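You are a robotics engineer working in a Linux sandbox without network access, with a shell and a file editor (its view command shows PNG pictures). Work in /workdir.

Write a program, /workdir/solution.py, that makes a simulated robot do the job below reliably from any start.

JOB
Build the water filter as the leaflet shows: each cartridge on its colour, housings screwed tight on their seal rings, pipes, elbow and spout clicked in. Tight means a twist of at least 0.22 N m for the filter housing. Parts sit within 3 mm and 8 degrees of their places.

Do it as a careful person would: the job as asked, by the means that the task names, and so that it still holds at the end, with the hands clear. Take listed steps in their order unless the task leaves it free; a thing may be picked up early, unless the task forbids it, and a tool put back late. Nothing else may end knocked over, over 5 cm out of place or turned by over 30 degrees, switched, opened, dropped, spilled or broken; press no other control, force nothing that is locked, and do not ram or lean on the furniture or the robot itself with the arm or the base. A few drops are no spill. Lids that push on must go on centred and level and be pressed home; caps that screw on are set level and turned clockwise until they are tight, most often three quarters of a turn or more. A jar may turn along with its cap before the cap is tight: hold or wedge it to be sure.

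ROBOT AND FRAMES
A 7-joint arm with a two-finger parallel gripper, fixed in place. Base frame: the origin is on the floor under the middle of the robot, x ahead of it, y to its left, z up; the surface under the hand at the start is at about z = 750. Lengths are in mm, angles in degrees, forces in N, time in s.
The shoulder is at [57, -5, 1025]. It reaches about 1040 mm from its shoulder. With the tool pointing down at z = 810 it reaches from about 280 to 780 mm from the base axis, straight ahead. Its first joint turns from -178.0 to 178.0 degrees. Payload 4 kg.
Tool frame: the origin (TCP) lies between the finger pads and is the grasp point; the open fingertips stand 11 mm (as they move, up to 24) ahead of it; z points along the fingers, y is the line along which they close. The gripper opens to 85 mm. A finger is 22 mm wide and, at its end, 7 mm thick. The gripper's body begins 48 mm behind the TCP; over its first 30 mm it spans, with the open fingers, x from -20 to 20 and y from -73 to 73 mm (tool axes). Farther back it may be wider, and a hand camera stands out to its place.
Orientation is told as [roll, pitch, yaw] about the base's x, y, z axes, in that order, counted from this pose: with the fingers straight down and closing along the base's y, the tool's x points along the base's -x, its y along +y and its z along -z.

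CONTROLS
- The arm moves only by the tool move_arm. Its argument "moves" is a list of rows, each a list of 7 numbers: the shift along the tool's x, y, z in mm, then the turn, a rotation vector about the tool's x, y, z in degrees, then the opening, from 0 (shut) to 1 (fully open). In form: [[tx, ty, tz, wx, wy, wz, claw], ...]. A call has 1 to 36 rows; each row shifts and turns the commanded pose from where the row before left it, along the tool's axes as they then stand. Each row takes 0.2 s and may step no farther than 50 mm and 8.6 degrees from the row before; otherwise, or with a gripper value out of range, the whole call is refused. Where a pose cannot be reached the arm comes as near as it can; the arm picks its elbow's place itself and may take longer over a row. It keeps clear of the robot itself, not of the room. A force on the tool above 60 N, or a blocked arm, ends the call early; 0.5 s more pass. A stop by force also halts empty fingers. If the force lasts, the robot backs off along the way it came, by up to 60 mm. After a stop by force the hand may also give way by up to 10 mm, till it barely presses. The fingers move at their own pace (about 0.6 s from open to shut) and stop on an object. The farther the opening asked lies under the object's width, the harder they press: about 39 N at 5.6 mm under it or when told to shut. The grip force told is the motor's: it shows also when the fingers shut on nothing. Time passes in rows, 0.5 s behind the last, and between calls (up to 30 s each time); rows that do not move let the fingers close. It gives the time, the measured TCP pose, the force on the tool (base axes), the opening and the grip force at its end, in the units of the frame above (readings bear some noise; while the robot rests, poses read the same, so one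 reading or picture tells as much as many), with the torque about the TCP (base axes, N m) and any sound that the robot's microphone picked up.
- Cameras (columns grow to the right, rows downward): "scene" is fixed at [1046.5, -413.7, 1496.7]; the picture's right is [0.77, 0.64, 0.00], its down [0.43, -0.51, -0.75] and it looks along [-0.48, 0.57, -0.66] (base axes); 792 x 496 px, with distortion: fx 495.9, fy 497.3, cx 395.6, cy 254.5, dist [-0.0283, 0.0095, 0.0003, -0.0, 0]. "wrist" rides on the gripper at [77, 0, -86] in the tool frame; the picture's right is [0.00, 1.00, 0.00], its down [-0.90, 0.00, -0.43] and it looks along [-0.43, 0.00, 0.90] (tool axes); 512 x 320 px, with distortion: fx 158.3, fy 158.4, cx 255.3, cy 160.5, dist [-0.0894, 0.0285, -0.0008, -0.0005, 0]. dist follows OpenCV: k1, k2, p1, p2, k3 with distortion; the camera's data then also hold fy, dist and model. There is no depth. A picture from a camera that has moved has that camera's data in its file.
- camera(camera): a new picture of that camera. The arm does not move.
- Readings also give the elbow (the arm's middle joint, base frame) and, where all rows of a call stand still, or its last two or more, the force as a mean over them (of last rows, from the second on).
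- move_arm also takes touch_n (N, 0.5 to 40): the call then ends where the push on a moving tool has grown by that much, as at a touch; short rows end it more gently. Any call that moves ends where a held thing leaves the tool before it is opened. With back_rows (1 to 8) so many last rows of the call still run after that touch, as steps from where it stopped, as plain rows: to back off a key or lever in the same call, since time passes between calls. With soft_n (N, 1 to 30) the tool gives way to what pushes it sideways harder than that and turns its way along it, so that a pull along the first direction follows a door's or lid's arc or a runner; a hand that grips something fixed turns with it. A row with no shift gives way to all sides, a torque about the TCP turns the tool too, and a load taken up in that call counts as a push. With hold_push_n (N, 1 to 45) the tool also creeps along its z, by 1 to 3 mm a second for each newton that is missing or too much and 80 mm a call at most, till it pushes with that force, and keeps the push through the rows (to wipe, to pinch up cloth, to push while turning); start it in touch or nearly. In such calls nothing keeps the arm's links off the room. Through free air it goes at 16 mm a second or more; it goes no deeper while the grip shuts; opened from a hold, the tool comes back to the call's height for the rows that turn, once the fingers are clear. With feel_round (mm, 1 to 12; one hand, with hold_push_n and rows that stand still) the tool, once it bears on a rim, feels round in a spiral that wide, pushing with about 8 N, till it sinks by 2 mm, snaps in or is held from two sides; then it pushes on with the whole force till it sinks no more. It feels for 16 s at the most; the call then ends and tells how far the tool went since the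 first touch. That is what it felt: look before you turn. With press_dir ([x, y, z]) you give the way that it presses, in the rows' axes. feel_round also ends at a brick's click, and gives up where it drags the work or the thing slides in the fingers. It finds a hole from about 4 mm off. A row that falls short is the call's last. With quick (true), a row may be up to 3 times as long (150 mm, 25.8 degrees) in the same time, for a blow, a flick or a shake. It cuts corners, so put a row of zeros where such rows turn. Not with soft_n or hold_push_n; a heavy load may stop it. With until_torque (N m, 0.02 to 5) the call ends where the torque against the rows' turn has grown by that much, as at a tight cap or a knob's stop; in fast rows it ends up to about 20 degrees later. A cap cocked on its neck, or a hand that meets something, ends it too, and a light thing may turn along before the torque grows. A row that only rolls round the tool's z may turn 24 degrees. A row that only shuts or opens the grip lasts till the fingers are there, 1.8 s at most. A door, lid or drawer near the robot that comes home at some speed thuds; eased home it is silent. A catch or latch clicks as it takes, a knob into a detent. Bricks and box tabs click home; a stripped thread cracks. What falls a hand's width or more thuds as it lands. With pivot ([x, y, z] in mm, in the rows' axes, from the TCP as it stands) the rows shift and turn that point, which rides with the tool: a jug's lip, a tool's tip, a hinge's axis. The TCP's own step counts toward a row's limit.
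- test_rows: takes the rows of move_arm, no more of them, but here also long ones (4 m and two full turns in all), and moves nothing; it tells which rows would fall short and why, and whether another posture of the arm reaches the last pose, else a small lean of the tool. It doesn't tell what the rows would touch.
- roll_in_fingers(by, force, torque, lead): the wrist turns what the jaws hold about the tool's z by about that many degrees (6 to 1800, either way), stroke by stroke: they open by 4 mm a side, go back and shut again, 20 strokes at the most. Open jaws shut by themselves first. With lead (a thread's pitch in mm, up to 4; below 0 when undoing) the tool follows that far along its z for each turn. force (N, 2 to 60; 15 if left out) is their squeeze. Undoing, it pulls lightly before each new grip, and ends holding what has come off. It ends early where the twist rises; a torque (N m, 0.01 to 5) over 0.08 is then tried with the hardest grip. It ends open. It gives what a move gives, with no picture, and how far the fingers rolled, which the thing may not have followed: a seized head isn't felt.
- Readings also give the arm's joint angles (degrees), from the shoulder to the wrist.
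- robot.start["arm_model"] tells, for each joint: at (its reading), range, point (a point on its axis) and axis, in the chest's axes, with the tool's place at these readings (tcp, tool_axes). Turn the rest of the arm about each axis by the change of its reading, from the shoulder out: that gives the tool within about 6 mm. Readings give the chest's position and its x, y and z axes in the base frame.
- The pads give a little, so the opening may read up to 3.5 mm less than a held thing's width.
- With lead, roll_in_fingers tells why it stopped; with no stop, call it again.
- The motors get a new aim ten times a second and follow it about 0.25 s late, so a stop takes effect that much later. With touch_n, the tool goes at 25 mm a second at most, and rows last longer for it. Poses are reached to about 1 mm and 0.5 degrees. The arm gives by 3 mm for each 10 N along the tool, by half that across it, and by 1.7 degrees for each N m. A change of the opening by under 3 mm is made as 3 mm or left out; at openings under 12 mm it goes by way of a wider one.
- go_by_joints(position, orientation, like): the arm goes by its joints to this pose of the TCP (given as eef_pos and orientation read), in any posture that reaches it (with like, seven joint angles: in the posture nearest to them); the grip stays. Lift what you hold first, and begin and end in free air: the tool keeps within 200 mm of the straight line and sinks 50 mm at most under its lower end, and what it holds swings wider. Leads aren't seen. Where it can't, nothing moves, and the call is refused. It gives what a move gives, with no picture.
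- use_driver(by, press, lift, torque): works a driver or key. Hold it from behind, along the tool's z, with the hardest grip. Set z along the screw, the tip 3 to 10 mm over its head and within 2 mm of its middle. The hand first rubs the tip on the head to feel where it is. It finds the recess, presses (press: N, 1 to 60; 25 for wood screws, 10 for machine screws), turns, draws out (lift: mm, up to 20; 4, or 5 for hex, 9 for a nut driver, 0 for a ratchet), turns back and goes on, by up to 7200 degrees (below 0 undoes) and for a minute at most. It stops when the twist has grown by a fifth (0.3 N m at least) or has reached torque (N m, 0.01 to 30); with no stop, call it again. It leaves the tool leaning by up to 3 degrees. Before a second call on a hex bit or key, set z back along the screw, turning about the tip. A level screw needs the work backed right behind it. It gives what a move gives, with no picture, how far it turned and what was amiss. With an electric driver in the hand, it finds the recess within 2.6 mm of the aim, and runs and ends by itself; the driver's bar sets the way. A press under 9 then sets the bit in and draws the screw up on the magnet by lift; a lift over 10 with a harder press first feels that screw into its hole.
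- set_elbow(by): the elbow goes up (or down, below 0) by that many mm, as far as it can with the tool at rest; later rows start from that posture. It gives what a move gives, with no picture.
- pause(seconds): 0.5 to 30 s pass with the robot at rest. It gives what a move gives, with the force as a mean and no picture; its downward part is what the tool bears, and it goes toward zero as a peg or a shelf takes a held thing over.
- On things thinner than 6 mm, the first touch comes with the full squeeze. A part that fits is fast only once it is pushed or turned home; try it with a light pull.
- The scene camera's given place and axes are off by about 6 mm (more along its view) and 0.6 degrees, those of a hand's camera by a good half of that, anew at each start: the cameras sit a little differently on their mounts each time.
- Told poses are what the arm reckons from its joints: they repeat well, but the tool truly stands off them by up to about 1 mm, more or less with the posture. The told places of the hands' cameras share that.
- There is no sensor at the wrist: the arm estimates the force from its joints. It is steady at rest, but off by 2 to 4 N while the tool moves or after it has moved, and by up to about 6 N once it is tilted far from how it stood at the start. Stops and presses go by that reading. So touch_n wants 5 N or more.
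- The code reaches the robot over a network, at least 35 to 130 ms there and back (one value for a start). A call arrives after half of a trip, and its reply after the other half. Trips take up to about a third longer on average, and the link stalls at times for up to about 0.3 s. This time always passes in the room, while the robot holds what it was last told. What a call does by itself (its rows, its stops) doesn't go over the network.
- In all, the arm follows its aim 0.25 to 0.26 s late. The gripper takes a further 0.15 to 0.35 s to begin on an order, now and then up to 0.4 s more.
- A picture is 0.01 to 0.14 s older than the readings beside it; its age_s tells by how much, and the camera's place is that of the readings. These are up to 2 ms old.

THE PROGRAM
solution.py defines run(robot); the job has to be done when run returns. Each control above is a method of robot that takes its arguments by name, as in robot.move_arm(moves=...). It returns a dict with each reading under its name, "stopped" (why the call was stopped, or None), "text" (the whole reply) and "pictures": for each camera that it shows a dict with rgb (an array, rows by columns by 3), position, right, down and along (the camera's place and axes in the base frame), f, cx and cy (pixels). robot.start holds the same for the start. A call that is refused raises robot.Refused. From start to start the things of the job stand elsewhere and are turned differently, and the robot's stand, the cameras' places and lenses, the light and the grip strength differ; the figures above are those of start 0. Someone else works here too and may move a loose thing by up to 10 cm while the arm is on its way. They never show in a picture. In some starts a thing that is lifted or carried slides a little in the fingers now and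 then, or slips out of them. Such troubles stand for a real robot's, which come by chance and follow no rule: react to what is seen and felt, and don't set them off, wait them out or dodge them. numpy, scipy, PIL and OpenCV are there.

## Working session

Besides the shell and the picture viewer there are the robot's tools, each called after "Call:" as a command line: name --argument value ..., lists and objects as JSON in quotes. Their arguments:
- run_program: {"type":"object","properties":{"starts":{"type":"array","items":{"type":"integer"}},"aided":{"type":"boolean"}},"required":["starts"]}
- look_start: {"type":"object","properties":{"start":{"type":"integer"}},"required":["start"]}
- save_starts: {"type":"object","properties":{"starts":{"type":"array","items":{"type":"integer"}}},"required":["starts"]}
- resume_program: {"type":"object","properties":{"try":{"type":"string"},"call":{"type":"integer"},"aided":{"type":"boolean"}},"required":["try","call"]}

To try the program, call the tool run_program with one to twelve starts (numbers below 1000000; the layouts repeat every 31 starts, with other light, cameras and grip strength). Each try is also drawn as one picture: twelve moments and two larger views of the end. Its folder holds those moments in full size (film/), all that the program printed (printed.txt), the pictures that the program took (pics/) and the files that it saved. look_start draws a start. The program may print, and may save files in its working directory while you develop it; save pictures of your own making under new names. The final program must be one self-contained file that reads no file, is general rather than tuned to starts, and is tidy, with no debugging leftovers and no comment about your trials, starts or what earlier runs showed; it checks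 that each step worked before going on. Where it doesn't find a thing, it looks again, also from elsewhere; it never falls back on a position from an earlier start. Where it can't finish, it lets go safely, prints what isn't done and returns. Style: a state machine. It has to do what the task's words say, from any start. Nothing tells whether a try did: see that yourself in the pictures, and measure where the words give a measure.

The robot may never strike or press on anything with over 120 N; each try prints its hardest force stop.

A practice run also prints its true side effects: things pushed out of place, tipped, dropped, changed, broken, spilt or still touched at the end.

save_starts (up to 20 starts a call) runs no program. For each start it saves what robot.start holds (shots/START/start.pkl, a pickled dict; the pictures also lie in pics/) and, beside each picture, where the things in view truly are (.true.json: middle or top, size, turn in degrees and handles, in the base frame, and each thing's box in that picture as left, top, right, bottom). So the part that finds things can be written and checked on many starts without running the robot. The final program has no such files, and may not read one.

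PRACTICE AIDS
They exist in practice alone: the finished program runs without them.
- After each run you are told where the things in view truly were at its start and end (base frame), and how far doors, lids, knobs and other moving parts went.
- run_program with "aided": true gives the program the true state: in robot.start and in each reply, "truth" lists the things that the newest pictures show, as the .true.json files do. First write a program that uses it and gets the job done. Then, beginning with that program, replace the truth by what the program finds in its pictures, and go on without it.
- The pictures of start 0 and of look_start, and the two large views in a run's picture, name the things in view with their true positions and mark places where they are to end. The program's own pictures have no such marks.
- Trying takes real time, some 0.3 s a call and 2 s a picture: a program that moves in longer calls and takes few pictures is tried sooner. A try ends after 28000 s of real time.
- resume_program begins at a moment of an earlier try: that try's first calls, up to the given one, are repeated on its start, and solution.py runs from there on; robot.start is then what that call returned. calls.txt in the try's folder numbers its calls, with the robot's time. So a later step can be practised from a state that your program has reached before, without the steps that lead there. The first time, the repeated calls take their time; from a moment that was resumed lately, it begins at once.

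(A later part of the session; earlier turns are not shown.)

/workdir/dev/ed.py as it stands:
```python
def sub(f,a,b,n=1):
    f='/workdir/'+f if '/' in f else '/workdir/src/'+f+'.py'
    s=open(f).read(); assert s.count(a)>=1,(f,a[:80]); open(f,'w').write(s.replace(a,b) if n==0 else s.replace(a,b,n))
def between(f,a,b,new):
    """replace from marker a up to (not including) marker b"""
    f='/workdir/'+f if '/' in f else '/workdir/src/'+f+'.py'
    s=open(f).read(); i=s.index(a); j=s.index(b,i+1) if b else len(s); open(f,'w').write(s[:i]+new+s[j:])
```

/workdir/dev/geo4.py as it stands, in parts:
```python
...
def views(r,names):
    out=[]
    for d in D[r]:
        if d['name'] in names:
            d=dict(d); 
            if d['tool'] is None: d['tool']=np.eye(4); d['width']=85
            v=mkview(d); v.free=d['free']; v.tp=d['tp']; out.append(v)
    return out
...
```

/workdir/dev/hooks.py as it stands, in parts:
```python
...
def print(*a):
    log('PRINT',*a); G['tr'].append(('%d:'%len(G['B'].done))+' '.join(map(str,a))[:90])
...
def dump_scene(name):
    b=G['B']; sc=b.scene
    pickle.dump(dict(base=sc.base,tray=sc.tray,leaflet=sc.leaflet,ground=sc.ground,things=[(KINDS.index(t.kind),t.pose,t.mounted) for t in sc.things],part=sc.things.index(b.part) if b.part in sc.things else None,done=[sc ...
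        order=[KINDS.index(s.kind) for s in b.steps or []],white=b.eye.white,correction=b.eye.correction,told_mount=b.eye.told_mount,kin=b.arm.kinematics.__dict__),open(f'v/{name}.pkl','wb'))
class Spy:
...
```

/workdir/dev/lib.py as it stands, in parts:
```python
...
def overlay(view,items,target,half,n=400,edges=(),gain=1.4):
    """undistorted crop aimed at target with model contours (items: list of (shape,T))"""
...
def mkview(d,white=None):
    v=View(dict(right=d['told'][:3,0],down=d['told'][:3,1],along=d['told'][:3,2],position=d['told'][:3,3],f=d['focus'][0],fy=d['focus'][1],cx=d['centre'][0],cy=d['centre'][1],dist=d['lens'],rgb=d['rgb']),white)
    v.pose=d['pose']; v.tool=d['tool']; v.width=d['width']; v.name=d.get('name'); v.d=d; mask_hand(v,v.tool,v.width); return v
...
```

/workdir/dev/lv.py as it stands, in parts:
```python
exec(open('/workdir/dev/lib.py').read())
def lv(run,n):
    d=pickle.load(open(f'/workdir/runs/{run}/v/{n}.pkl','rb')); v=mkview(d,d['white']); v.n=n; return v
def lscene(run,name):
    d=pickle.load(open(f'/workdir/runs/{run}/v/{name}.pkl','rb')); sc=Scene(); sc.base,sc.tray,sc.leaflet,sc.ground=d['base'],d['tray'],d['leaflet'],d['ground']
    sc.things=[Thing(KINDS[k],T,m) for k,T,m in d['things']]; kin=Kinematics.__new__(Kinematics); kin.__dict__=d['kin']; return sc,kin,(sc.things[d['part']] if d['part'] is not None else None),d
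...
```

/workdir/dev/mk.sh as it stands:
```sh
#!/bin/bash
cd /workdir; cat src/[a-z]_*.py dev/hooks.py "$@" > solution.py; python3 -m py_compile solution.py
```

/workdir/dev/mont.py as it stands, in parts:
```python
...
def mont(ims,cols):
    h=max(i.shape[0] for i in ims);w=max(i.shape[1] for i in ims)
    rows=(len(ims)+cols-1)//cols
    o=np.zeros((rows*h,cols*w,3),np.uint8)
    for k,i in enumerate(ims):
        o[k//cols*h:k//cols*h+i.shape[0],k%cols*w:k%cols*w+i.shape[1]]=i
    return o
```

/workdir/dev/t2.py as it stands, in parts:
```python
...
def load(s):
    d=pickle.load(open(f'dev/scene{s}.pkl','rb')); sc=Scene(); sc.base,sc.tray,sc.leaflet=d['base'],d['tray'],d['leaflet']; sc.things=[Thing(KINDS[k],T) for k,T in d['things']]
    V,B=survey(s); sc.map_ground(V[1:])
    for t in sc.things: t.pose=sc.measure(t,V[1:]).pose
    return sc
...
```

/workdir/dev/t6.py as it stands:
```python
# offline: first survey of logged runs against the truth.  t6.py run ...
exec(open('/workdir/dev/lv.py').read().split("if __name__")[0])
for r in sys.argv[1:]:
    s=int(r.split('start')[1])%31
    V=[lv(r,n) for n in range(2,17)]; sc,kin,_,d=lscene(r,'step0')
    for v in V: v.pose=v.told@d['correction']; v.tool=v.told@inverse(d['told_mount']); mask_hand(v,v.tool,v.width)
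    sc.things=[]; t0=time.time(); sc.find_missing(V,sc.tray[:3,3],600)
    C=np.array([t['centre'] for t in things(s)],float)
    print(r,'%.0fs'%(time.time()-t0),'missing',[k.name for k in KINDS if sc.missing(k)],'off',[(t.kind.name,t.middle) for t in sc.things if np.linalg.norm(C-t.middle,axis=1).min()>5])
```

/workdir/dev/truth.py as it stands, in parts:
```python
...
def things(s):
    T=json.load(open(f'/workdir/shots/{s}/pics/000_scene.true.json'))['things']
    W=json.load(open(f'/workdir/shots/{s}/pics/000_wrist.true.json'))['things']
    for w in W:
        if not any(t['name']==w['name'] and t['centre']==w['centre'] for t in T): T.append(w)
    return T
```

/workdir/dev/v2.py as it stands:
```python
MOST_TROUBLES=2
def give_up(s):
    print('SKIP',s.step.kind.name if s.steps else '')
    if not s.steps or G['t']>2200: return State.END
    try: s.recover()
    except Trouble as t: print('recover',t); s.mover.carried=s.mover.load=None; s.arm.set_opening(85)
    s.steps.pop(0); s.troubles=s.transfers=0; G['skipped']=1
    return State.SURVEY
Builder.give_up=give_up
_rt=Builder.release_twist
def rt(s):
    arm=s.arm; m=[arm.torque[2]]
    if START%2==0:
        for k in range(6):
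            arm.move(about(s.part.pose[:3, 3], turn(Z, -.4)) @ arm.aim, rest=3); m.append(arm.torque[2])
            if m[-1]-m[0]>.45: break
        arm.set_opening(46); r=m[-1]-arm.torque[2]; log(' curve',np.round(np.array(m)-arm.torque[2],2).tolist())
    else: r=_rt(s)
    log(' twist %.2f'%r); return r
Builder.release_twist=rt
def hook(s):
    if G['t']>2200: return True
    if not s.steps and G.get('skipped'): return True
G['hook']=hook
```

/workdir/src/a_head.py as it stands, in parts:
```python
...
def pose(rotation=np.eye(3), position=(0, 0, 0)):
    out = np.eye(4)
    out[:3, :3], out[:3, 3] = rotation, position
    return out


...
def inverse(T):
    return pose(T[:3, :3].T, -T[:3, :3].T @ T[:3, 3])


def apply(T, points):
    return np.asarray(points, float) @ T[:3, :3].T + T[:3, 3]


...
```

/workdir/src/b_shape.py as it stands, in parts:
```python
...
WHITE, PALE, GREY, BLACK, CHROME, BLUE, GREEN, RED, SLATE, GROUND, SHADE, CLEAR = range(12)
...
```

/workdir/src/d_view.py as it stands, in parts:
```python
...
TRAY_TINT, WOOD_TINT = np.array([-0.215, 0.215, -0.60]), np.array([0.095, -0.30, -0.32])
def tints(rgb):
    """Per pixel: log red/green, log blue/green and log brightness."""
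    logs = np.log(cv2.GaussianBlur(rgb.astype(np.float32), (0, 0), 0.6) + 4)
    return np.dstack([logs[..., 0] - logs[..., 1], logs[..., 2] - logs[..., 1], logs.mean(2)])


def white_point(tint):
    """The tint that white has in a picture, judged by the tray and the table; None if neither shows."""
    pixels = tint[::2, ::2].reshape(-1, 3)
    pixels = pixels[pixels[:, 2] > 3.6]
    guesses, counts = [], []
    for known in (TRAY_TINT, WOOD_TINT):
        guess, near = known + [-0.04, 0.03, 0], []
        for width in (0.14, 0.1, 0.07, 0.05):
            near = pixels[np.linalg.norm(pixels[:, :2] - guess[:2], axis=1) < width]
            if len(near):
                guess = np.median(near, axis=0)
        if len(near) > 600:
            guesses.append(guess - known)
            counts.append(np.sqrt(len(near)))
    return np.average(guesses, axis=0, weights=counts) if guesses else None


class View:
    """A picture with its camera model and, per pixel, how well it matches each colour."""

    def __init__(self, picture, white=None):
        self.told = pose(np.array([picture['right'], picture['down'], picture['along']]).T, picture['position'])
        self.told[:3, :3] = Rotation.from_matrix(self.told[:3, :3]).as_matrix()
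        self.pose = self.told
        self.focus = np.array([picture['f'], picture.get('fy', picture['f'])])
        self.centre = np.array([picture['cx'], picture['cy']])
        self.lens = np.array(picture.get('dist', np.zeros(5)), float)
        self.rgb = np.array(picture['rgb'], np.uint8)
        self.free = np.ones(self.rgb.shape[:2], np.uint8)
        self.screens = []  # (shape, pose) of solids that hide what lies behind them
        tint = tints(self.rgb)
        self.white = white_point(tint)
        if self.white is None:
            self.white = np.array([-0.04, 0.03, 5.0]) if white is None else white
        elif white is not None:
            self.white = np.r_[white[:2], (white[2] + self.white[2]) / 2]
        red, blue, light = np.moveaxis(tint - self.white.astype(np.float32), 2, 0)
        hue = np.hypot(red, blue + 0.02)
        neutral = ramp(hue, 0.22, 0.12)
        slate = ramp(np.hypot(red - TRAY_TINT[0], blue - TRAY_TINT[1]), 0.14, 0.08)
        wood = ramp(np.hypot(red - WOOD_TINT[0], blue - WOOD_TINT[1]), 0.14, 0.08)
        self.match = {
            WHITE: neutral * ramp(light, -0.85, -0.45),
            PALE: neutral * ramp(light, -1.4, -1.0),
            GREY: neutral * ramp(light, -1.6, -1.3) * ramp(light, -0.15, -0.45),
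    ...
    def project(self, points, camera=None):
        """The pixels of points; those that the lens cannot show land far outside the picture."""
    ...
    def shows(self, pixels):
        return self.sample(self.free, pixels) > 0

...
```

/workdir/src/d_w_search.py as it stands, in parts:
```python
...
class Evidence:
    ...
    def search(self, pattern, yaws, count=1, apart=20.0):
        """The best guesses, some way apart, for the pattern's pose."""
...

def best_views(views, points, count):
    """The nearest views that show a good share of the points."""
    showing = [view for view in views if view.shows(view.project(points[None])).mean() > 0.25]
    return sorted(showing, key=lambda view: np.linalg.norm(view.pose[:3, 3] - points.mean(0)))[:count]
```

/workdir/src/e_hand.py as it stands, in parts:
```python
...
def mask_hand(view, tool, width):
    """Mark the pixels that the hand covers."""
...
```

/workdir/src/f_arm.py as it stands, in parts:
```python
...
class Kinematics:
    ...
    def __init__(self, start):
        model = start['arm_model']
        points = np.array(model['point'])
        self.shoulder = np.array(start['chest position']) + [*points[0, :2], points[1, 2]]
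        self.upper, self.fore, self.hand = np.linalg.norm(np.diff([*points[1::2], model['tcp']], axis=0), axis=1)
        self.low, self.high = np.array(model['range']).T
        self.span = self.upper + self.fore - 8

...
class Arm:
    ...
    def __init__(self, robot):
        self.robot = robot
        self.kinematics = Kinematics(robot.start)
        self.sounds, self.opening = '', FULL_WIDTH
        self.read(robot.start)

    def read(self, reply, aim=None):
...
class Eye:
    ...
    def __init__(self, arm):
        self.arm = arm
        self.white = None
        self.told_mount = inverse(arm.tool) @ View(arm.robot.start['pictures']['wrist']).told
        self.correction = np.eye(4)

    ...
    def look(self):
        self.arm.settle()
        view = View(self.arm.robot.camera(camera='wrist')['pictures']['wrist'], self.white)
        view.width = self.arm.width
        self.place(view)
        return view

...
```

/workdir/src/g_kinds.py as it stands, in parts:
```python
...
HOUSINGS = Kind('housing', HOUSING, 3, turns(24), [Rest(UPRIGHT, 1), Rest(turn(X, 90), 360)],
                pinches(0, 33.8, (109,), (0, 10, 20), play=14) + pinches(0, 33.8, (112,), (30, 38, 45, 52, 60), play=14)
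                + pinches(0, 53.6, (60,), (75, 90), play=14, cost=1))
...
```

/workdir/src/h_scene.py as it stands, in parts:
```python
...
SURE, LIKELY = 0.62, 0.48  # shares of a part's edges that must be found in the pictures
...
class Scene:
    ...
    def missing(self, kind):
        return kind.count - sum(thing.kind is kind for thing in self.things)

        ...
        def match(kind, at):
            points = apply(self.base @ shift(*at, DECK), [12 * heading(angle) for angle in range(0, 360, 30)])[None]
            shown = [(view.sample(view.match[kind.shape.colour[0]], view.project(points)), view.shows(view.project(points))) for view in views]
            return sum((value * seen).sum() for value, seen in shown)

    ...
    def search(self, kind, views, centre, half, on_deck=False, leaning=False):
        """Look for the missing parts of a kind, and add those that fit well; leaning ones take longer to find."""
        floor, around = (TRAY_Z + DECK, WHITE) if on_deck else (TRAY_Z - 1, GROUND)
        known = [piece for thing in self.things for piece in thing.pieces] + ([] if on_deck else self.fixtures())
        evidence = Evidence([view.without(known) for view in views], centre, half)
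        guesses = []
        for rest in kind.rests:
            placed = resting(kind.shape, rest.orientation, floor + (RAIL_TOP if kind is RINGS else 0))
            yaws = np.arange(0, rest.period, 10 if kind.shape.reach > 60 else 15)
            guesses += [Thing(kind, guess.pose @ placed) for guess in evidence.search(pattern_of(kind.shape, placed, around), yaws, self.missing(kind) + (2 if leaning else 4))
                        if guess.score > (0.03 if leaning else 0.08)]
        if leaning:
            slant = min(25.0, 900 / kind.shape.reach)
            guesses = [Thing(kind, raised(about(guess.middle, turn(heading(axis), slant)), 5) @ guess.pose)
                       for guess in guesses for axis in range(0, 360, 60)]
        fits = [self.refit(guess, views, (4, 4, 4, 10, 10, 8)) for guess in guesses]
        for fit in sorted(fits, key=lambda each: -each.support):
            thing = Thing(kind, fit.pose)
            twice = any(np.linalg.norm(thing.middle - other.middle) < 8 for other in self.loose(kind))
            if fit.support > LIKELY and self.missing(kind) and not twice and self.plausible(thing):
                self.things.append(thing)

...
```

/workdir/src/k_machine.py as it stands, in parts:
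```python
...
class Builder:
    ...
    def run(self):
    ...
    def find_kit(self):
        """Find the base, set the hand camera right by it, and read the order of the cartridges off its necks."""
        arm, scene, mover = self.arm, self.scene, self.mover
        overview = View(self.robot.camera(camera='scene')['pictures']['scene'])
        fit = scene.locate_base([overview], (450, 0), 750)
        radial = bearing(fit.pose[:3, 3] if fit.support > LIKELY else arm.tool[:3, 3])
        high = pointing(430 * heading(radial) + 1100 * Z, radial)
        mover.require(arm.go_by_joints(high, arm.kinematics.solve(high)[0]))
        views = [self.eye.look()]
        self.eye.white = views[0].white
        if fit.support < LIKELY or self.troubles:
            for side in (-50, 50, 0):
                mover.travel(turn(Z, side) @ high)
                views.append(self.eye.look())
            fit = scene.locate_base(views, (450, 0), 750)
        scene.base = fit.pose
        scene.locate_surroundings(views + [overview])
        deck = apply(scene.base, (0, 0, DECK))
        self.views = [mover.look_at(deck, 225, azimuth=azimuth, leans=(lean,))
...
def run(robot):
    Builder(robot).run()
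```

View /workdir/dev/z.png

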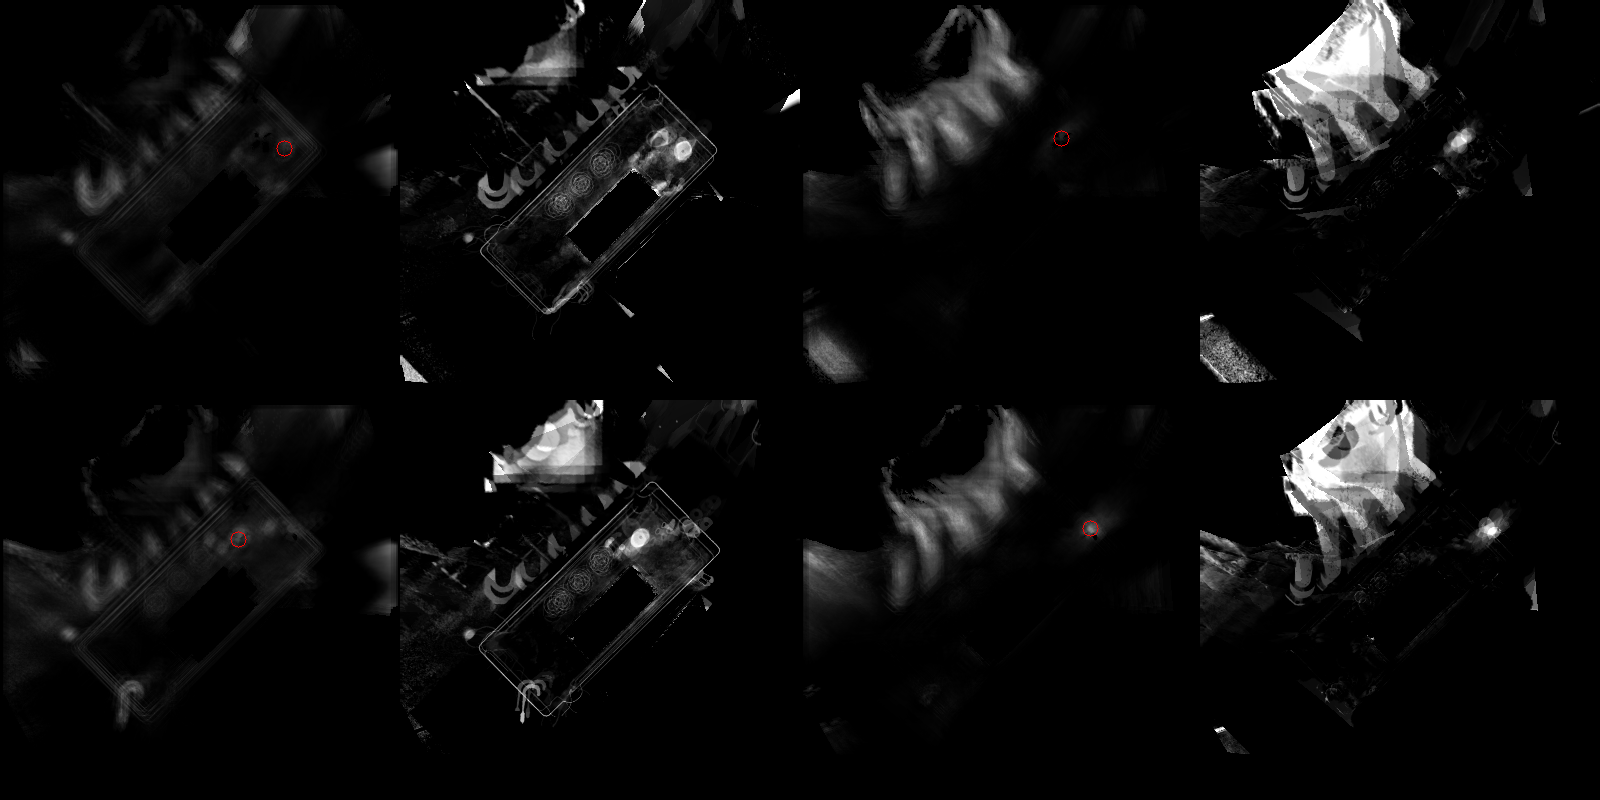

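```bash
cd /workdir && cat > dev/t.py <<'E'
exec(open('/workdir/dev/lv.py').read().split("if __name__")[0])
ims=[]
for r,n in (('014_start22',7),('014_start22',9),('014_start0',9),('010_start29',15)):
    v=lv(r,n); print(v.white,white_point(tints(v.rgb)))
    ims+=[v.rgb[:,:,::-1].copy(),cv2.cvtColor(np.uint8(v.match[GROUND]*255),8)]
    t=tints(v.rgb)-v.white; m=(np.hypot(t[...,0]-TRAY_TINT[0],t[...,1]-TRAY_TINT[1])<.2)&(v.free>0); print(' tray',np.median(t[m],0),np.std(t[m],0))
    m=(np.hypot(t[...,0]-WOOD_TINT[0],t[...,1]-WOOD_TINT[1])<.2)&(v.free>0); print(' wood',np.median(t[m],0),np.std(t[m],0))
cv2.imwrite('dev/z.png',mont(ims,4))
E
python3 dev/t.py
```

```text
[-0.06  0.07  4.99] [-0.02 -0.03  5.07]
 tray [-0.18  0.1  -0.54] [0.03 0.04 0.17]
 wood [ 0.08 -0.25 -0.47] [0.03 0.1  0.42]
[-0.06  0.07  4.97] [-0.02 -0.03  5.03]
 tray [-0.18  0.1  -0.57] [0.04 0.07 0.2 ]
 wood [ 0.11 -0.37 -0.27] [0.04 0.12 0.4 ]
[-0.06  0.08  4.72] [-0.03 -0.03  4.74]
 tray [-0.19  0.12 -0.64] [0.04 0.06 0.2 ]
 wood [ 0.13 -0.39 -0.34] [0.04 0.1  0.42]
[-0.07  0.08  5.03] [-0.07  0.08  5.02]
 tray [-0.21  0.21 -0.68] [0.04 0.05 0.21]
 wood [ 0.09 -0.28 -0.33] [0.02 0.05 0.19]
```

View /workdir/dev/z.png

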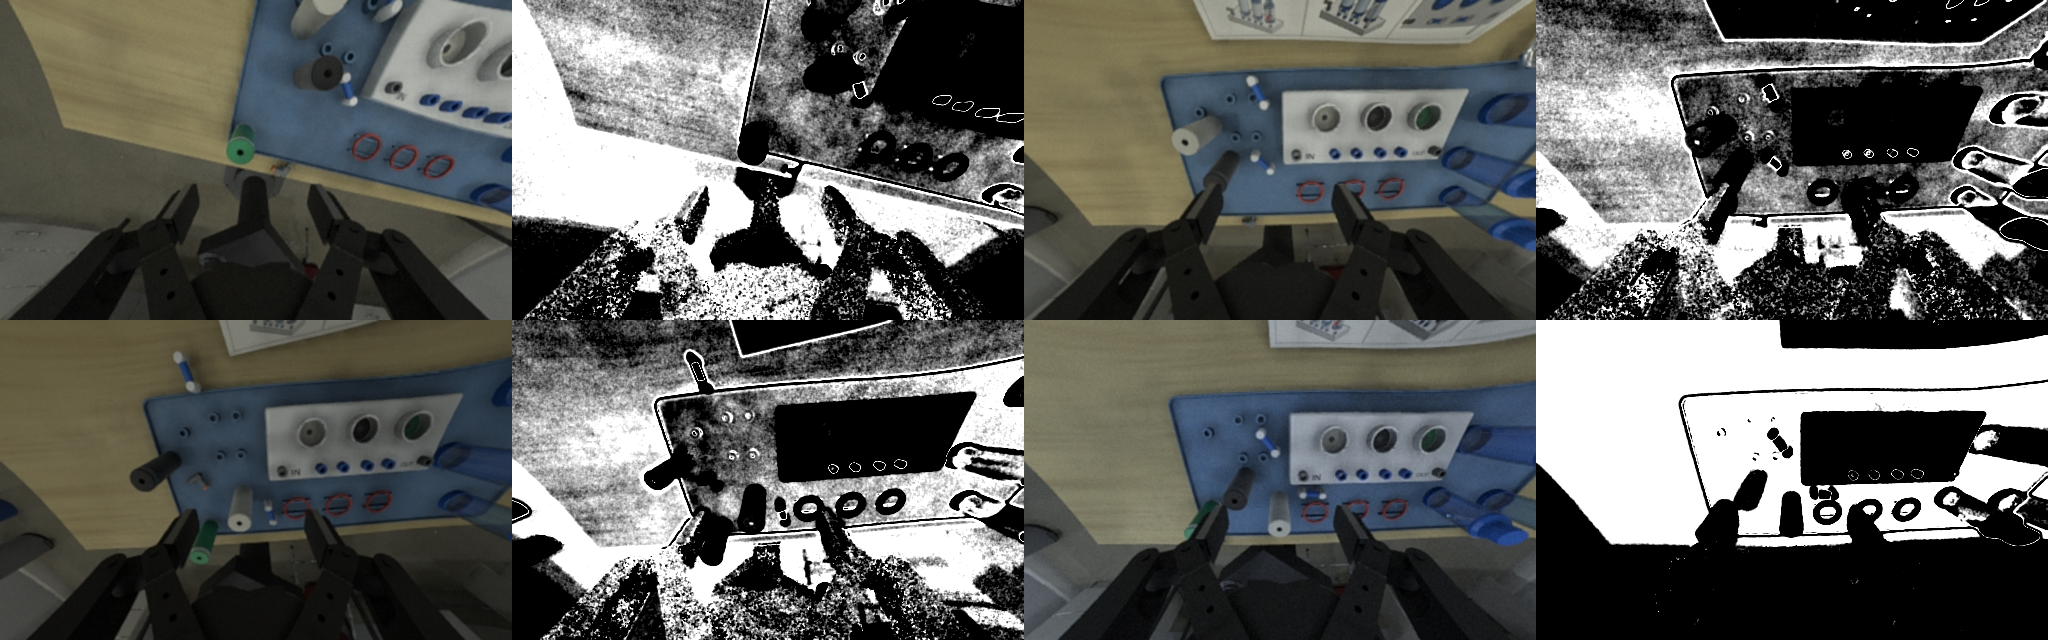

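```bash
cd /workdir && cat > dev/t.py <<'E'
exec(open('/workdir/dev/lv.py').read().split("if __name__")[0])
for r in ('014_start22','014_start0','014_start6','010_start29'):
    out=[]
    for n in list(range(1,9))+list(range(17,40,2)):
        try: d=pickle.load(open(f'runs/{r}/v/{n}.pkl','rb'))
        except: break
        w=white_point(tints(d['rgb'])); out.append('None' if w is None else '%d,%d,%d'%(w[0]*100,w[1]*100,w[2]*100-400))
    print(r,' '.join(out))
cv2.imwrite('dev/z.png',mont([lv(r,1).rgb[:,:,::-1].copy() for r in ('014_start22','014_start0','010_start29')],3))
E
python3 dev/t.py
```

```text
014_start22 -5,7,76 -4,4,73 -1,-3,105 -1,-3,111 -2,-4,95 -1,-4,102 -2,-2,107 -2,-3,93 -4,3,83 -3,2,90 -2,-3,91 -2,-3,99 -2,-3,99 -3,1,83 -2,-3,105 -4,5,88 -1,-3,107 -5,5,81 -2,-4,94 -2,-3,94
014_start0 -5,7,63 -5,5,44 -2,-2,76 -2,-2,80 -2,-3,67 -1,-3,69 -5,6,65 -2,-2,87 -2,-2,81 -2,-1,71 -1,-2,78 -1,-2,73 -4,4,53 -5,4,50 -2,-3,63 -2,-3,70 -2,-3,67 -5,4,54 -2,-2,74 -2,-2,82
014_start6 -6,4,84 -6,4,75 -6,4,83 -6,4,78 -6,4,86 -6,4,85 -7,5,89 -6,4,87 -6,4,74 -6,4,76 -5,3,68 -5,3,71 -6,3,73 -6,4,75 -6,4,71 -6,4,76 -6,4,74 -7,5,81 -6,4,81 -6,4,90
010_start29 -6,7,106 -6,7,99 -6,7,95 -6,7,105 -7,8,104 -7,8,105 -6,7,105 -6,7,94 -6,8,111 -6,7,97 -7,8,96 -7,8,103 -6,7,94 -6,7,105 -6,7,99 -7,8,106 -6,8,112 -5,7,95 -6,8,94 -8,8,105
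```

View /workdir/dev/z.png

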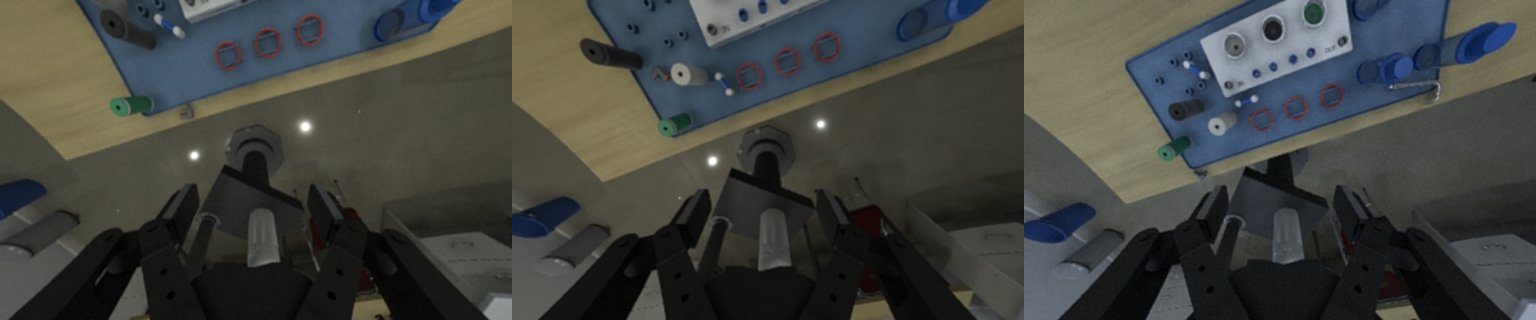

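```bash
cd /workdir && cat > /tmp/e4.py <<'E'
import sys; sys.path.insert(0,'dev')
from ed import *
f='src/d_view.py'
between(f,"def white_point(tint):","class View:",'''def white_point(tint):
    """The tint that white has in a picture, judged by the tray; None if too little of that shows."""
    pixels = tint[::2, ::2].reshape(-1, 3)
    pixels = pixels[pixels[:, 2] > 3.4]
    guess = TRAY_TINT + [-0.04, 0.03, 0]
    for width in (0.17, 0.14, 0.1, 0.07, 0.05):
        near = pixels[np.linalg.norm(pixels[:, :2] - guess[:2], axis=1) < width]
        if len(near) < 600:
            return None
        guess = np.median(near, axis=0)
    return guess - TRAY_TINT


''')
sub(f,"def __init__(self, picture, white=None):","def __init__(self, picture, whites):\n        \"\"\"whites: the white points of this camera's pictures so far; this one's is added.\"\"\"")
between(f,"        self.white = white_point(tint)\n","        red, blue, light",'''        own = white_point(tint)
        if own is not None:
            whites.append(own)
        self.white = np.median(whites, axis=0) if whites else np.array([-0.04, 0.03, 5.0])
        if own is not None:
            self.white[2] = (self.white[2] + own[2]) / 2
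''')
f='src/f_arm.py'
sub(f,"self.white = None","self.whites = []")
sub(f,"View(arm.robot.start['pictures']['wrist']).told","View(arm.robot.start['pictures']['wrist'], self.whites).told")
sub(f,"['wrist'], self.white)","['wrist'], self.whites)")
f='src/k_machine.py'
sub(f,"['pictures']['scene'])","['pictures']['scene'], [])")
sub(f,"        self.eye.white = views[0].white\n","")
sub('dev/hooks.py',"white=b.eye.white,","white=np.median(b.eye.whites,axis=0),")
sub('dev/lib.py',"rgb=d['rgb']),white)","rgb=d['rgb']),[] if white is None else [white]*3)")
sub('dev/lv.py',"v=mkview(d,d['white'])","v=mkview(d,d['white'] if int(run[:3])>14 else None)")
E
python3 /tmp/e4.py; python3 dev/t.py; python3 dev/t6.py 014_start22 014_start0 014_start6 014_start16 & python3 dev/t6.py 010_start26 010_start29 010_start0 010_start6; wait
```

```text
014_start22 -2,-3,106 -1,-3,104 -1,-4,105 -1,-3,113 -2,-3,101 -1,-3,109 -2,-3,106 -2,-3,93 -1,-3,102 -1,-4,106 -2,-3,98 -2,-3,106 -2,-3,106 -1,-4,97 -2,-3,105 -1,-3,110 -1,-3,107 -2,-3,104 -3,-2,94 -3,-2,92
014_start0 -2,-2,91 -3,-1,67 -3,-1,73 -2,-2,81 -2,-2,71 -1,-3,78 -4,-2,78 -3,-2,77 -3,-2,72 -2,-2,65 0,-4,73 -1,-3,66 -2,-2,72 -4,0,68 -3,-2,63 -2,-2,71 -2,-2,68 -4,0,70 -4,-1,64 -3,-2,76
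014_start6 -7,4,83 -7,4,78 -6,4,82 -7,4,80 -6,3,87 -5,3,86 -7,4,84 -7,4,80 -7,4,68 -8,4,73 -5,3,67 -5,3,71 -7,4,76 -7,4,76 -7,4,74 -7,4,69 -7,5,78 -8,4,75 -6,4,81 -6,4,89
010_start29 -6,7,104 -6,7,102 -6,7,91 -6,7,104 -8,9,105 -7,8,103 -6,7,103 -6,7,98 -6,7,107 -6,8,100 -8,9,96 -7,7,98 -6,7,90 -6,6,108 -6,7,101 -6,7,101 -5,6,110 -5,6,92 -5,6,97 -8,8,100
010_start26 18s missing [] off []
010_start29 18s missing [] off [('housing', array([ 805.15, -234.17,  783.85]))]
010_start0 17s missing [] off []
010_start6 18s missing [] off []
014_start22 18s missing [] off []
014_start0 17s missing [] off []
014_start6 17s missing [] off []
014_start16 18s missing [] off []
```

```bash
cd /workdir && cat > dev/t.py <<'E'
exec(open('/workdir/dev/lv.py').read().split("if __name__")[0])
r='010_start29'
V=[lv(r,n) for n in range(2,17)]; sc,kin,_,d=lscene(r,'step0'); known=list(sc.things)
for v in V: v.pose=v.told@d['correction']; v.tool=v.told@inverse(d['told_mount']); mask_hand(v,v.tool,v.width)
sc.things=[]; _r=sc.refit; F=[]
def rf(t,*a): f=_r(t,*a); F.append(f); print(t.middle,'%.2f/%d'%f[1:],apply(f.pose,t.kind.shape.middle),f.pose[2,2].round(2)); return f
sc.refit=rf; sc.search(HOUSINGS,V,sc.tray[:3,3],600)
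ims=[]
for t in sc.things[1:]: ims+=[overlay(v,[(t.kind.shape,t.pose)],t.middle,130,n=300) for v in best_views(V,t.skin,4)]
cv2.imwrite('dev/z.png',mont(ims,4))
E
python3 dev/t.py
```

```text
[670.23 -62.81 817.2 ] 0.46/84 [673.06 -64.16 817.87] 1.0
[679.23 132.19 817.2 ] 0.62/251 [686.2  127.08 816.47] 1.0
[577.23  51.19 817.2 ] 0.79/285 [583.52  39.99 817.29] 1.0
[661.23 141.19 817.2 ] 0.13/237 [665.2  143.   809.57] 0.99
[685.23 -77.81 817.2 ] 0.46/77 [676.75 -67.67 813.61] 1.0
[652.23 -68.81 817.2 ] 0.17/92 [661.1  -68.89 819.58] 1.0
[583.23  69.19 817.2 ] 0.26/257 [584.4   48.59 813.97] 0.98
[ 817.23 -164.81  781.3 ] 0.00/5 [ 817.23 -164.81  781.3 ] 0.0
[ 835.23 -158.81  781.3 ] 0.31/13 [ 832.89 -161.98  783.16] 0.09
[ 805.23 -233.81  781.3 ] 0.56/18 [ 805.15 -234.17  783.85] -0.02
[ 781.23 -221.81  781.3 ] 0.00/47 [ 781.23 -221.81  781.3 ] 0.0
[ 772.23 -203.81  781.3 ] 0.00/45 [ 772.23 -203.81  781.3 ] 0.0
[ 814.23 -146.81  781.3 ] 0.44/9 [ 809.89 -150.09  780.24] -0.07
[ 829.23 -179.81  781.3 ] 0.00/8 [ 829.23 -179.81  781.3 ] 0.0
```

View /workdir/dev/z.png

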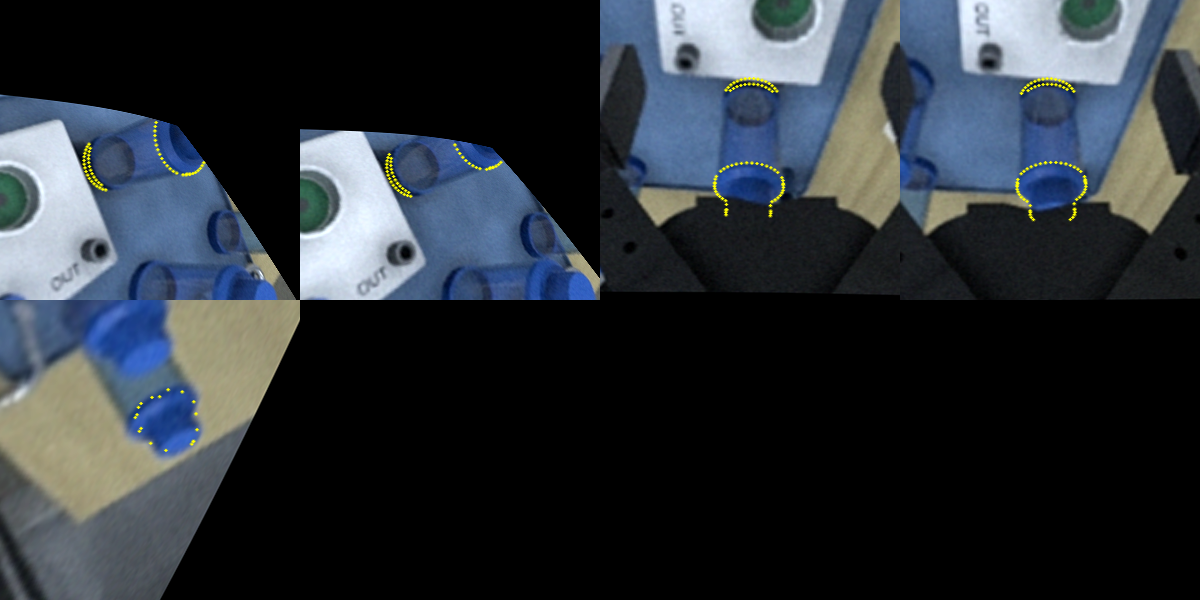

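```bash
cd /workdir && cat > /tmp/e5.py <<'E'
import sys; sys.path.insert(0,'dev')
from ed import *
between('src/d_w_search.py','def best_views(',None,'''def best_views(views, points, count):
    """The views that show most of the points, from nearest by."""
    shares = {view: view.shows(view.project(points[None])).mean() for view in views}
    showing = [view for view in views if shares[view] > 0.25]
    return sorted(showing, key=lambda view: np.linalg.norm(view.pose[:3, 3] - points.mean(0)) / np.sqrt(shares[view]))[:count]


''')
sub('src/h_scene.py',"if fit.support > LIKELY and self.missing(kind) and not twice","if fit.support > LIKELY and fit.sought > 35 and self.missing(kind) and not twice")
E
python3 /tmp/e5.py; (python3 dev/t6.py 014_start22 014_start0  & python3 dev/t6.py 010_start29 014_start16; wait); dev/mk.sh dev/v2.py
```

```text
010_start29 17s missing [] off []
014_start16 17s missing [] off []
014_start22 18s missing [] off []
014_start0 17s missing [] off []
```

Call:
run_program --starts '[37,53,88,34]'

```text
start 37: the program ran to its end; ended at 2008 s after 1326 calls; force stops 0; side effects: none; picture: runs/015_start37/film.png
truly, at the start (base frame, mm): filter base middle [568.0, 299.0, 781.0], turned -45.0 degrees; seal ring middle [396.0, 262.0, 766.0], turned -45.0 degrees; sediment cartridge middle [376.0, 382.0, 805.0], turned 161.0 degrees; seal ring middle [463.0, 194.0, 766.0], turned -45.0 degrees; carbon cartridge middle [327.0, 468.0, 805.0], turned 122.0 degrees; seal ring middle [530.0, 127.0, 766.0], turned -45.0 degrees; mineral cartridge middle [236.0, 358.0, 805.0], turned -78.0 degrees; filter housing middle [778.0, 177.0, 818.0], turned -164.0 degrees; filter housing middle [703.0, 120.0, 818.0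], turned -143.0 degrees; filter housing middle [694.0, -21.0, 818.0], turned 63.0 degrees; link pipe middle [402.0, 493.0, 773.0], turned -142.0 degrees; link pipe middle [276.0, 540.0, 771.0], turned 180.0 degrees; inlet elbow middle [350.0, 584.0, 766.0], turned 55.0 degrees; filter spout middle [790.0, 175.0, 767.0], turned -139.0 degrees
truly, at the end (base frame, mm): filter base middle [570.0, 298.0, 781.0], turned -45.0 degrees; seal ring middle [585.0, 314.0, 793.0], turned -49.0 degrees; sediment cartridge middle [526.0, 373.0, 841.0], turned 161.0 degrees; seal ring middle [525.0, 374.0, 793.0], turned -68.0 degrees; carbon cartridge middle [586.0, 313.0, 841.0], turned 85.0 degrees; seal ring middle [645.0, 254.0, 793.0], turned -51.0 degrees; mineral cartridge middle [646.0, 254.0, 841.0], turned -119.0 degrees; filter housing middle [645.0, 253.0, 859.0], turned -158.0 degrees; filter housing middle [525.0, 374.0, 859.0], turned -120.0 degrees; filter housing middle [585.0, 314.0, 859.0], turned 83.0 degrees; link pipe middle [570.0, 238.0, 812.0], turned -45.0 degrees; link pipe middle [510.0, 298.0, 812.0], turned 135.0 degrees; inlet elbow middle [440.0, 370.0, 812.0], turned -47.0 degrees; filter spout middle [617.0, 160.0, 865.0], turned -47.0 degrees; filter kit tray middle [526.0, 256.0, 770.0], turned -45.0 degrees; filter leaflet middle [777.0, 457.0, 883.0], turned -46.0 degrees
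done 13 t=2008 real=2140 6:SEAT: a move ended early: stopped in row 4: the force on the tool changed by as much as wa | 13:The water filter is built.

start 53: the program ran to its end; ended at 2383 s after 1689 calls; force stops 0; side effects: none; picture: runs/015_start53/film.png
truly, at the start (base frame, mm): filter base middle [639.0, 370.0, 781.0], turned -45.0 degrees; seal ring middle [467.0, 332.0, 766.0], turned -45.0 degrees; sediment cartridge middle [438.0, 581.0, 805.0], turned -86.0 degrees; seal ring middle [534.0, 265.0, 766.0], turned -45.0 degrees; carbon cartridge middle [407.0, 512.0, 805.0], turned -176.0 degrees; seal ring middle [601.0, 198.0, 766.0], turned -45.0 degrees; mineral cartridge middle [267.0, 480.0, 805.0], turned 169.0 degrees; filter housing middle [839.0, 202.0, 818.0], turned -163.0 degrees; filter housing middle [700.0, 51.0, 818.0], turned -9.0 degrees; filter housing middle [747.0, 151.0, 818.0], turned -118.0 degrees; link pipe middle [547.0, 551.0, 773.0], turned 70.0 degrees; link pipe middle [456.0, 463.0, 773.0], turned 89.0 degrees; inlet elbow middle [296.0, 376.0, 758.0], turned -57.0 degrees; filter spout middle [924.0, 241.0, 767.0], turned -141.0 degrees; filter kit tray middle [596.0, 327.0, 770.0], turned -45.0 degrees
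truly, at the end (base frame, mm): filter base middle [639.0, 370.0, 781.0], turned -45.0 degrees; seal ring middle [715.0, 326.0, 793.0], turned 7.0 degrees; sediment cartridge middle [594.0, 445.0, 841.0], turned -93.0 degrees; seal ring middle [594.0, 447.0, 793.0], turned -67.0 degrees; carbon cartridge middle [717.0, 432.0, 792.0], turned 114.0 degrees; seal ring middle [655.0, 386.0, 793.0], turned -100.0 degrees; mineral cartridge middle [715.0, 326.0, 841.0], turned 123.0 degrees; filter housing middle [221.0, 664.0, 813.0], turned -100.0 degrees; filter housing middle [594.0, 446.0, 859.0], turned 22.0 degrees; filter housing middle [715.0, 326.0, 859.0], turned -111.0 degrees; link pipe middle [639.0, 310.0, 811.0], turned 135.0 degrees; link pipe middle [579.0, 371.0, 811.0], turned 135.0 degrees; inlet elbow middle [509.0, 441.0, 812.0], turned -45.0 degrees; filter spout middle [687.0, 232.0, 865.0], turned -46.0 degrees; filter kit tray middle [596.0, 327.0, 770.0], turned -45.0 degrees; filter leaflet middle [770.0, 572.0, 883.0], turned -47.0 degrees
done 10 t=2383 real=2344 6:SEAT: a move ended early: stopped in row 4: the force on the tool changed by as much as wa | 7:SEAT: a move ended early: out of reach | 7:RECOVER: a move ended early: out of reach | 7:RECOVER: a move ended early: out of reach | 7:SKIP carbon cartridge | 7:recover a move ended early: out of reach | 8:SCREW: the housing has been tried too often | 8:SKIP housing | 8:PLAN: the housing cannot be taken | 8:PLAN: the housing cannot be taken | 8:PLAN: the housing cannot be taken | 8:SKIP housing | 9:PICK: the fingers closed to 0 mm, not on the spout | 9:PICK: the fingers closed to 0 mm, not on the spout

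start 88: the program ran to its end; ended at 79 s after 50 calls; force stops 0; side effects: none; picture: runs/015_start88/film.png
truly, at the start (base frame, mm): filter base middle [462.0, 334.0, 781.0], turned -45.0 degrees; seal ring middle [290.0, 297.0, 766.0], turned -45.0 degrees; sediment cartridge middle [193.0, 445.0, 805.0], turned 27.0 degrees; seal ring middle [357.0, 230.0, 766.0], turned -45.0 degrees; carbon cartridge middle [256.0, 465.0, 805.0], turned 140.0 degrees; seal ring middle [424.0, 163.0, 766.0], turned -45.0 degrees; mineral cartridge middle [211.0, 530.0, 805.0], turned 63.0 degrees; filter housing middle [660.0, 169.0, 818.0], turned 43.0 degrees; filter housing middle [581.0, 25.0, 818.0], turned -129.0 degrees; filter housing middle [535.0, 117.0, 818.0], turned -77.0 degrees; link pipe middle [320.0, 520.0, 773.0], turned 162.0 degrees; link pipe middle [115.0, 515.0, 765.0], turned 116.0 degrees; inlet elbow middle [132.0, 406.0, 763.0], turned -165.0 degrees; filter spout middle [754.0, 89.0, 769.0], turned 125.0 degrees; filter kit tray middle [419.0, 292.0, 770.0], turned -45.0 degrees
truly, at the end (base frame, mm): filter base middle [462.0, 334.0, 781.0], turned -45.0 degrees; seal ring middle [290.0, 297.0, 766.0], turned -45.0 degrees; sediment cartridge middle [193.0, 445.0, 805.0], turned 27.0 degrees; seal ring middle [357.0, 230.0, 766.0], turned -45.0 degrees; carbon cartridge middle [256.0, 465.0, 805.0], turned 140.0 degrees; seal ring middle [424.0, 163.0, 766.0], turned -45.0 degrees; mineral cartridge middle [211.0, 530.0, 805.0], turned 63.0 degrees; filter housing middle [660.0, 169.0, 818.0], turned 43.0 degrees; filter housing middle [581.0, 25.0, 818.0], turned -129.0 degrees; filter housing middle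 [535.0, 117.0, 818.0], turned -77.0 degrees; link pipe middle [320.0, 520.0, 773.0], turned 162.0 degrees; link pipe middle [115.0, 515.0, 765.0], turned 116.0 degrees; inlet elbow middle [132.0, 406.0, 763.0], turned -165.0 degrees; filter spout middle [754.0, 89.0, 769.0], turned 125.0 degrees; filter kit tray middle [419.0, 292.0, 770.0], turned -45.0 degrees; filter leaflet middle [666.0, 500.0, 883.0], turned -42.0 degrees
done 0 t=79 real=55 0:FIND_KIT: the place is out of reach | 0:FIND_KIT: the place is out of reach | 0:FIND_KIT: the place is out of reach | 0:SKIP

start 34: the program ran to its end; ended at 2396 s after 1541 calls; force stops 0; side effects: none; picture: runs/015_start34/film.png
truly, at the start (base frame, mm): filter base middle [643.0, 210.0, 781.0], turned -44.0 degrees; seal ring middle [472.0, 170.0, 766.0], turned -44.0 degrees; sediment cartridge middle [434.0, 416.0, 805.0], turned -81.0 degrees; seal ring middle [540.0, 104.0, 766.0], turned -44.0 degrees; carbon cartridge middle [432.0, 303.0, 805.0], turned -31.0 degrees; seal ring middle [608.0, 38.0, 766.0], turned -44.0 degrees; mineral cartridge middle [341.0, 324.0, 805.0], turned 66.0 degrees; filter housing middle [810.0, 84.0, 818.0], turned -102.0 degrees; filter housing middle [834.0, -45.0, 818.0], turned -44.0 degrees; filter housing middle [755.0, -75.0, 818.0], turned 115.0 degrees; link pipe middle [588.0, 534.0, 768.0], turned -174.0 degrees; link pipe middle [443.0, 559.0, 764.0], turned 133.0 degrees; inlet elbow middle [396.0, 164.0, 765.0], turned 119.0 degrees; filter spout middle [856.0, 13.0, 763.0], turned -13.0 degrees; filter kit tray middle [601.0, 167.0, 770.0], turned -44.0 degrees
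truly, at the end (base frame, mm): filter base middle [644.0, 211.0, 781.0], turned -44.0 degrees; seal ring middle [720.0, 167.0, 793.0], turned -84.0 degrees; sediment cartridge middle [599.0, 285.0, 841.0], turned -97.0 degrees; seal ring middle [598.0, 285.0, 793.0], turned -62.0 degrees; carbon cartridge middle [436.0, 304.0, 805.0], turned -25.0 degrees; seal ring middle [660.0, 226.0, 803.0], turned -71.0 degrees; mineral cartridge middle [721.0, 167.0, 841.0], turned 29.0 degrees; filter housing middle [811.0, 84.0, 818.0], turned -102.0 degrees; filter housing middle [834.0, -45.0, 818.0], turned -44.0 degrees; filter housing middle [599.0, 286.0, 859.0], turned 143.0 degrees; link pipe middle [585.0, 210.0, 812.0], turned 136.0 degrees; link pipe middle [645.0, 151.0, 811.0], turned -44.0 degrees; inlet elbow middle [397.0, 163.0, 765.0], turned 118.0 degrees; filter spout middle [857.0, 13.0, 763.0], turned -13.0 degrees; filter kit tray middle [602.0, 167.0, 770.0], turned -44.0 degrees; filter leaflet middle [865.0, 315.0, 883.0], turned -46.0 degrees
done 7 t=2396 real=2333 1:CHECK: the pipe is not in its seat | 1:SURVEY: no pipe is found | 1:SKIP pipe | 1:SEAT: the base is no longer where it was | 1:SEAT: the base is no longer where it was | 1:SEAT: the base is no longer where it was | 1:SKIP elbow | 5:SEAT: the base is no longer where it was | 5:SEAT: the base is no longer where it was | 5:SEAT: the base is no longer where it was | 5:SKIP carbon cartridge
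```

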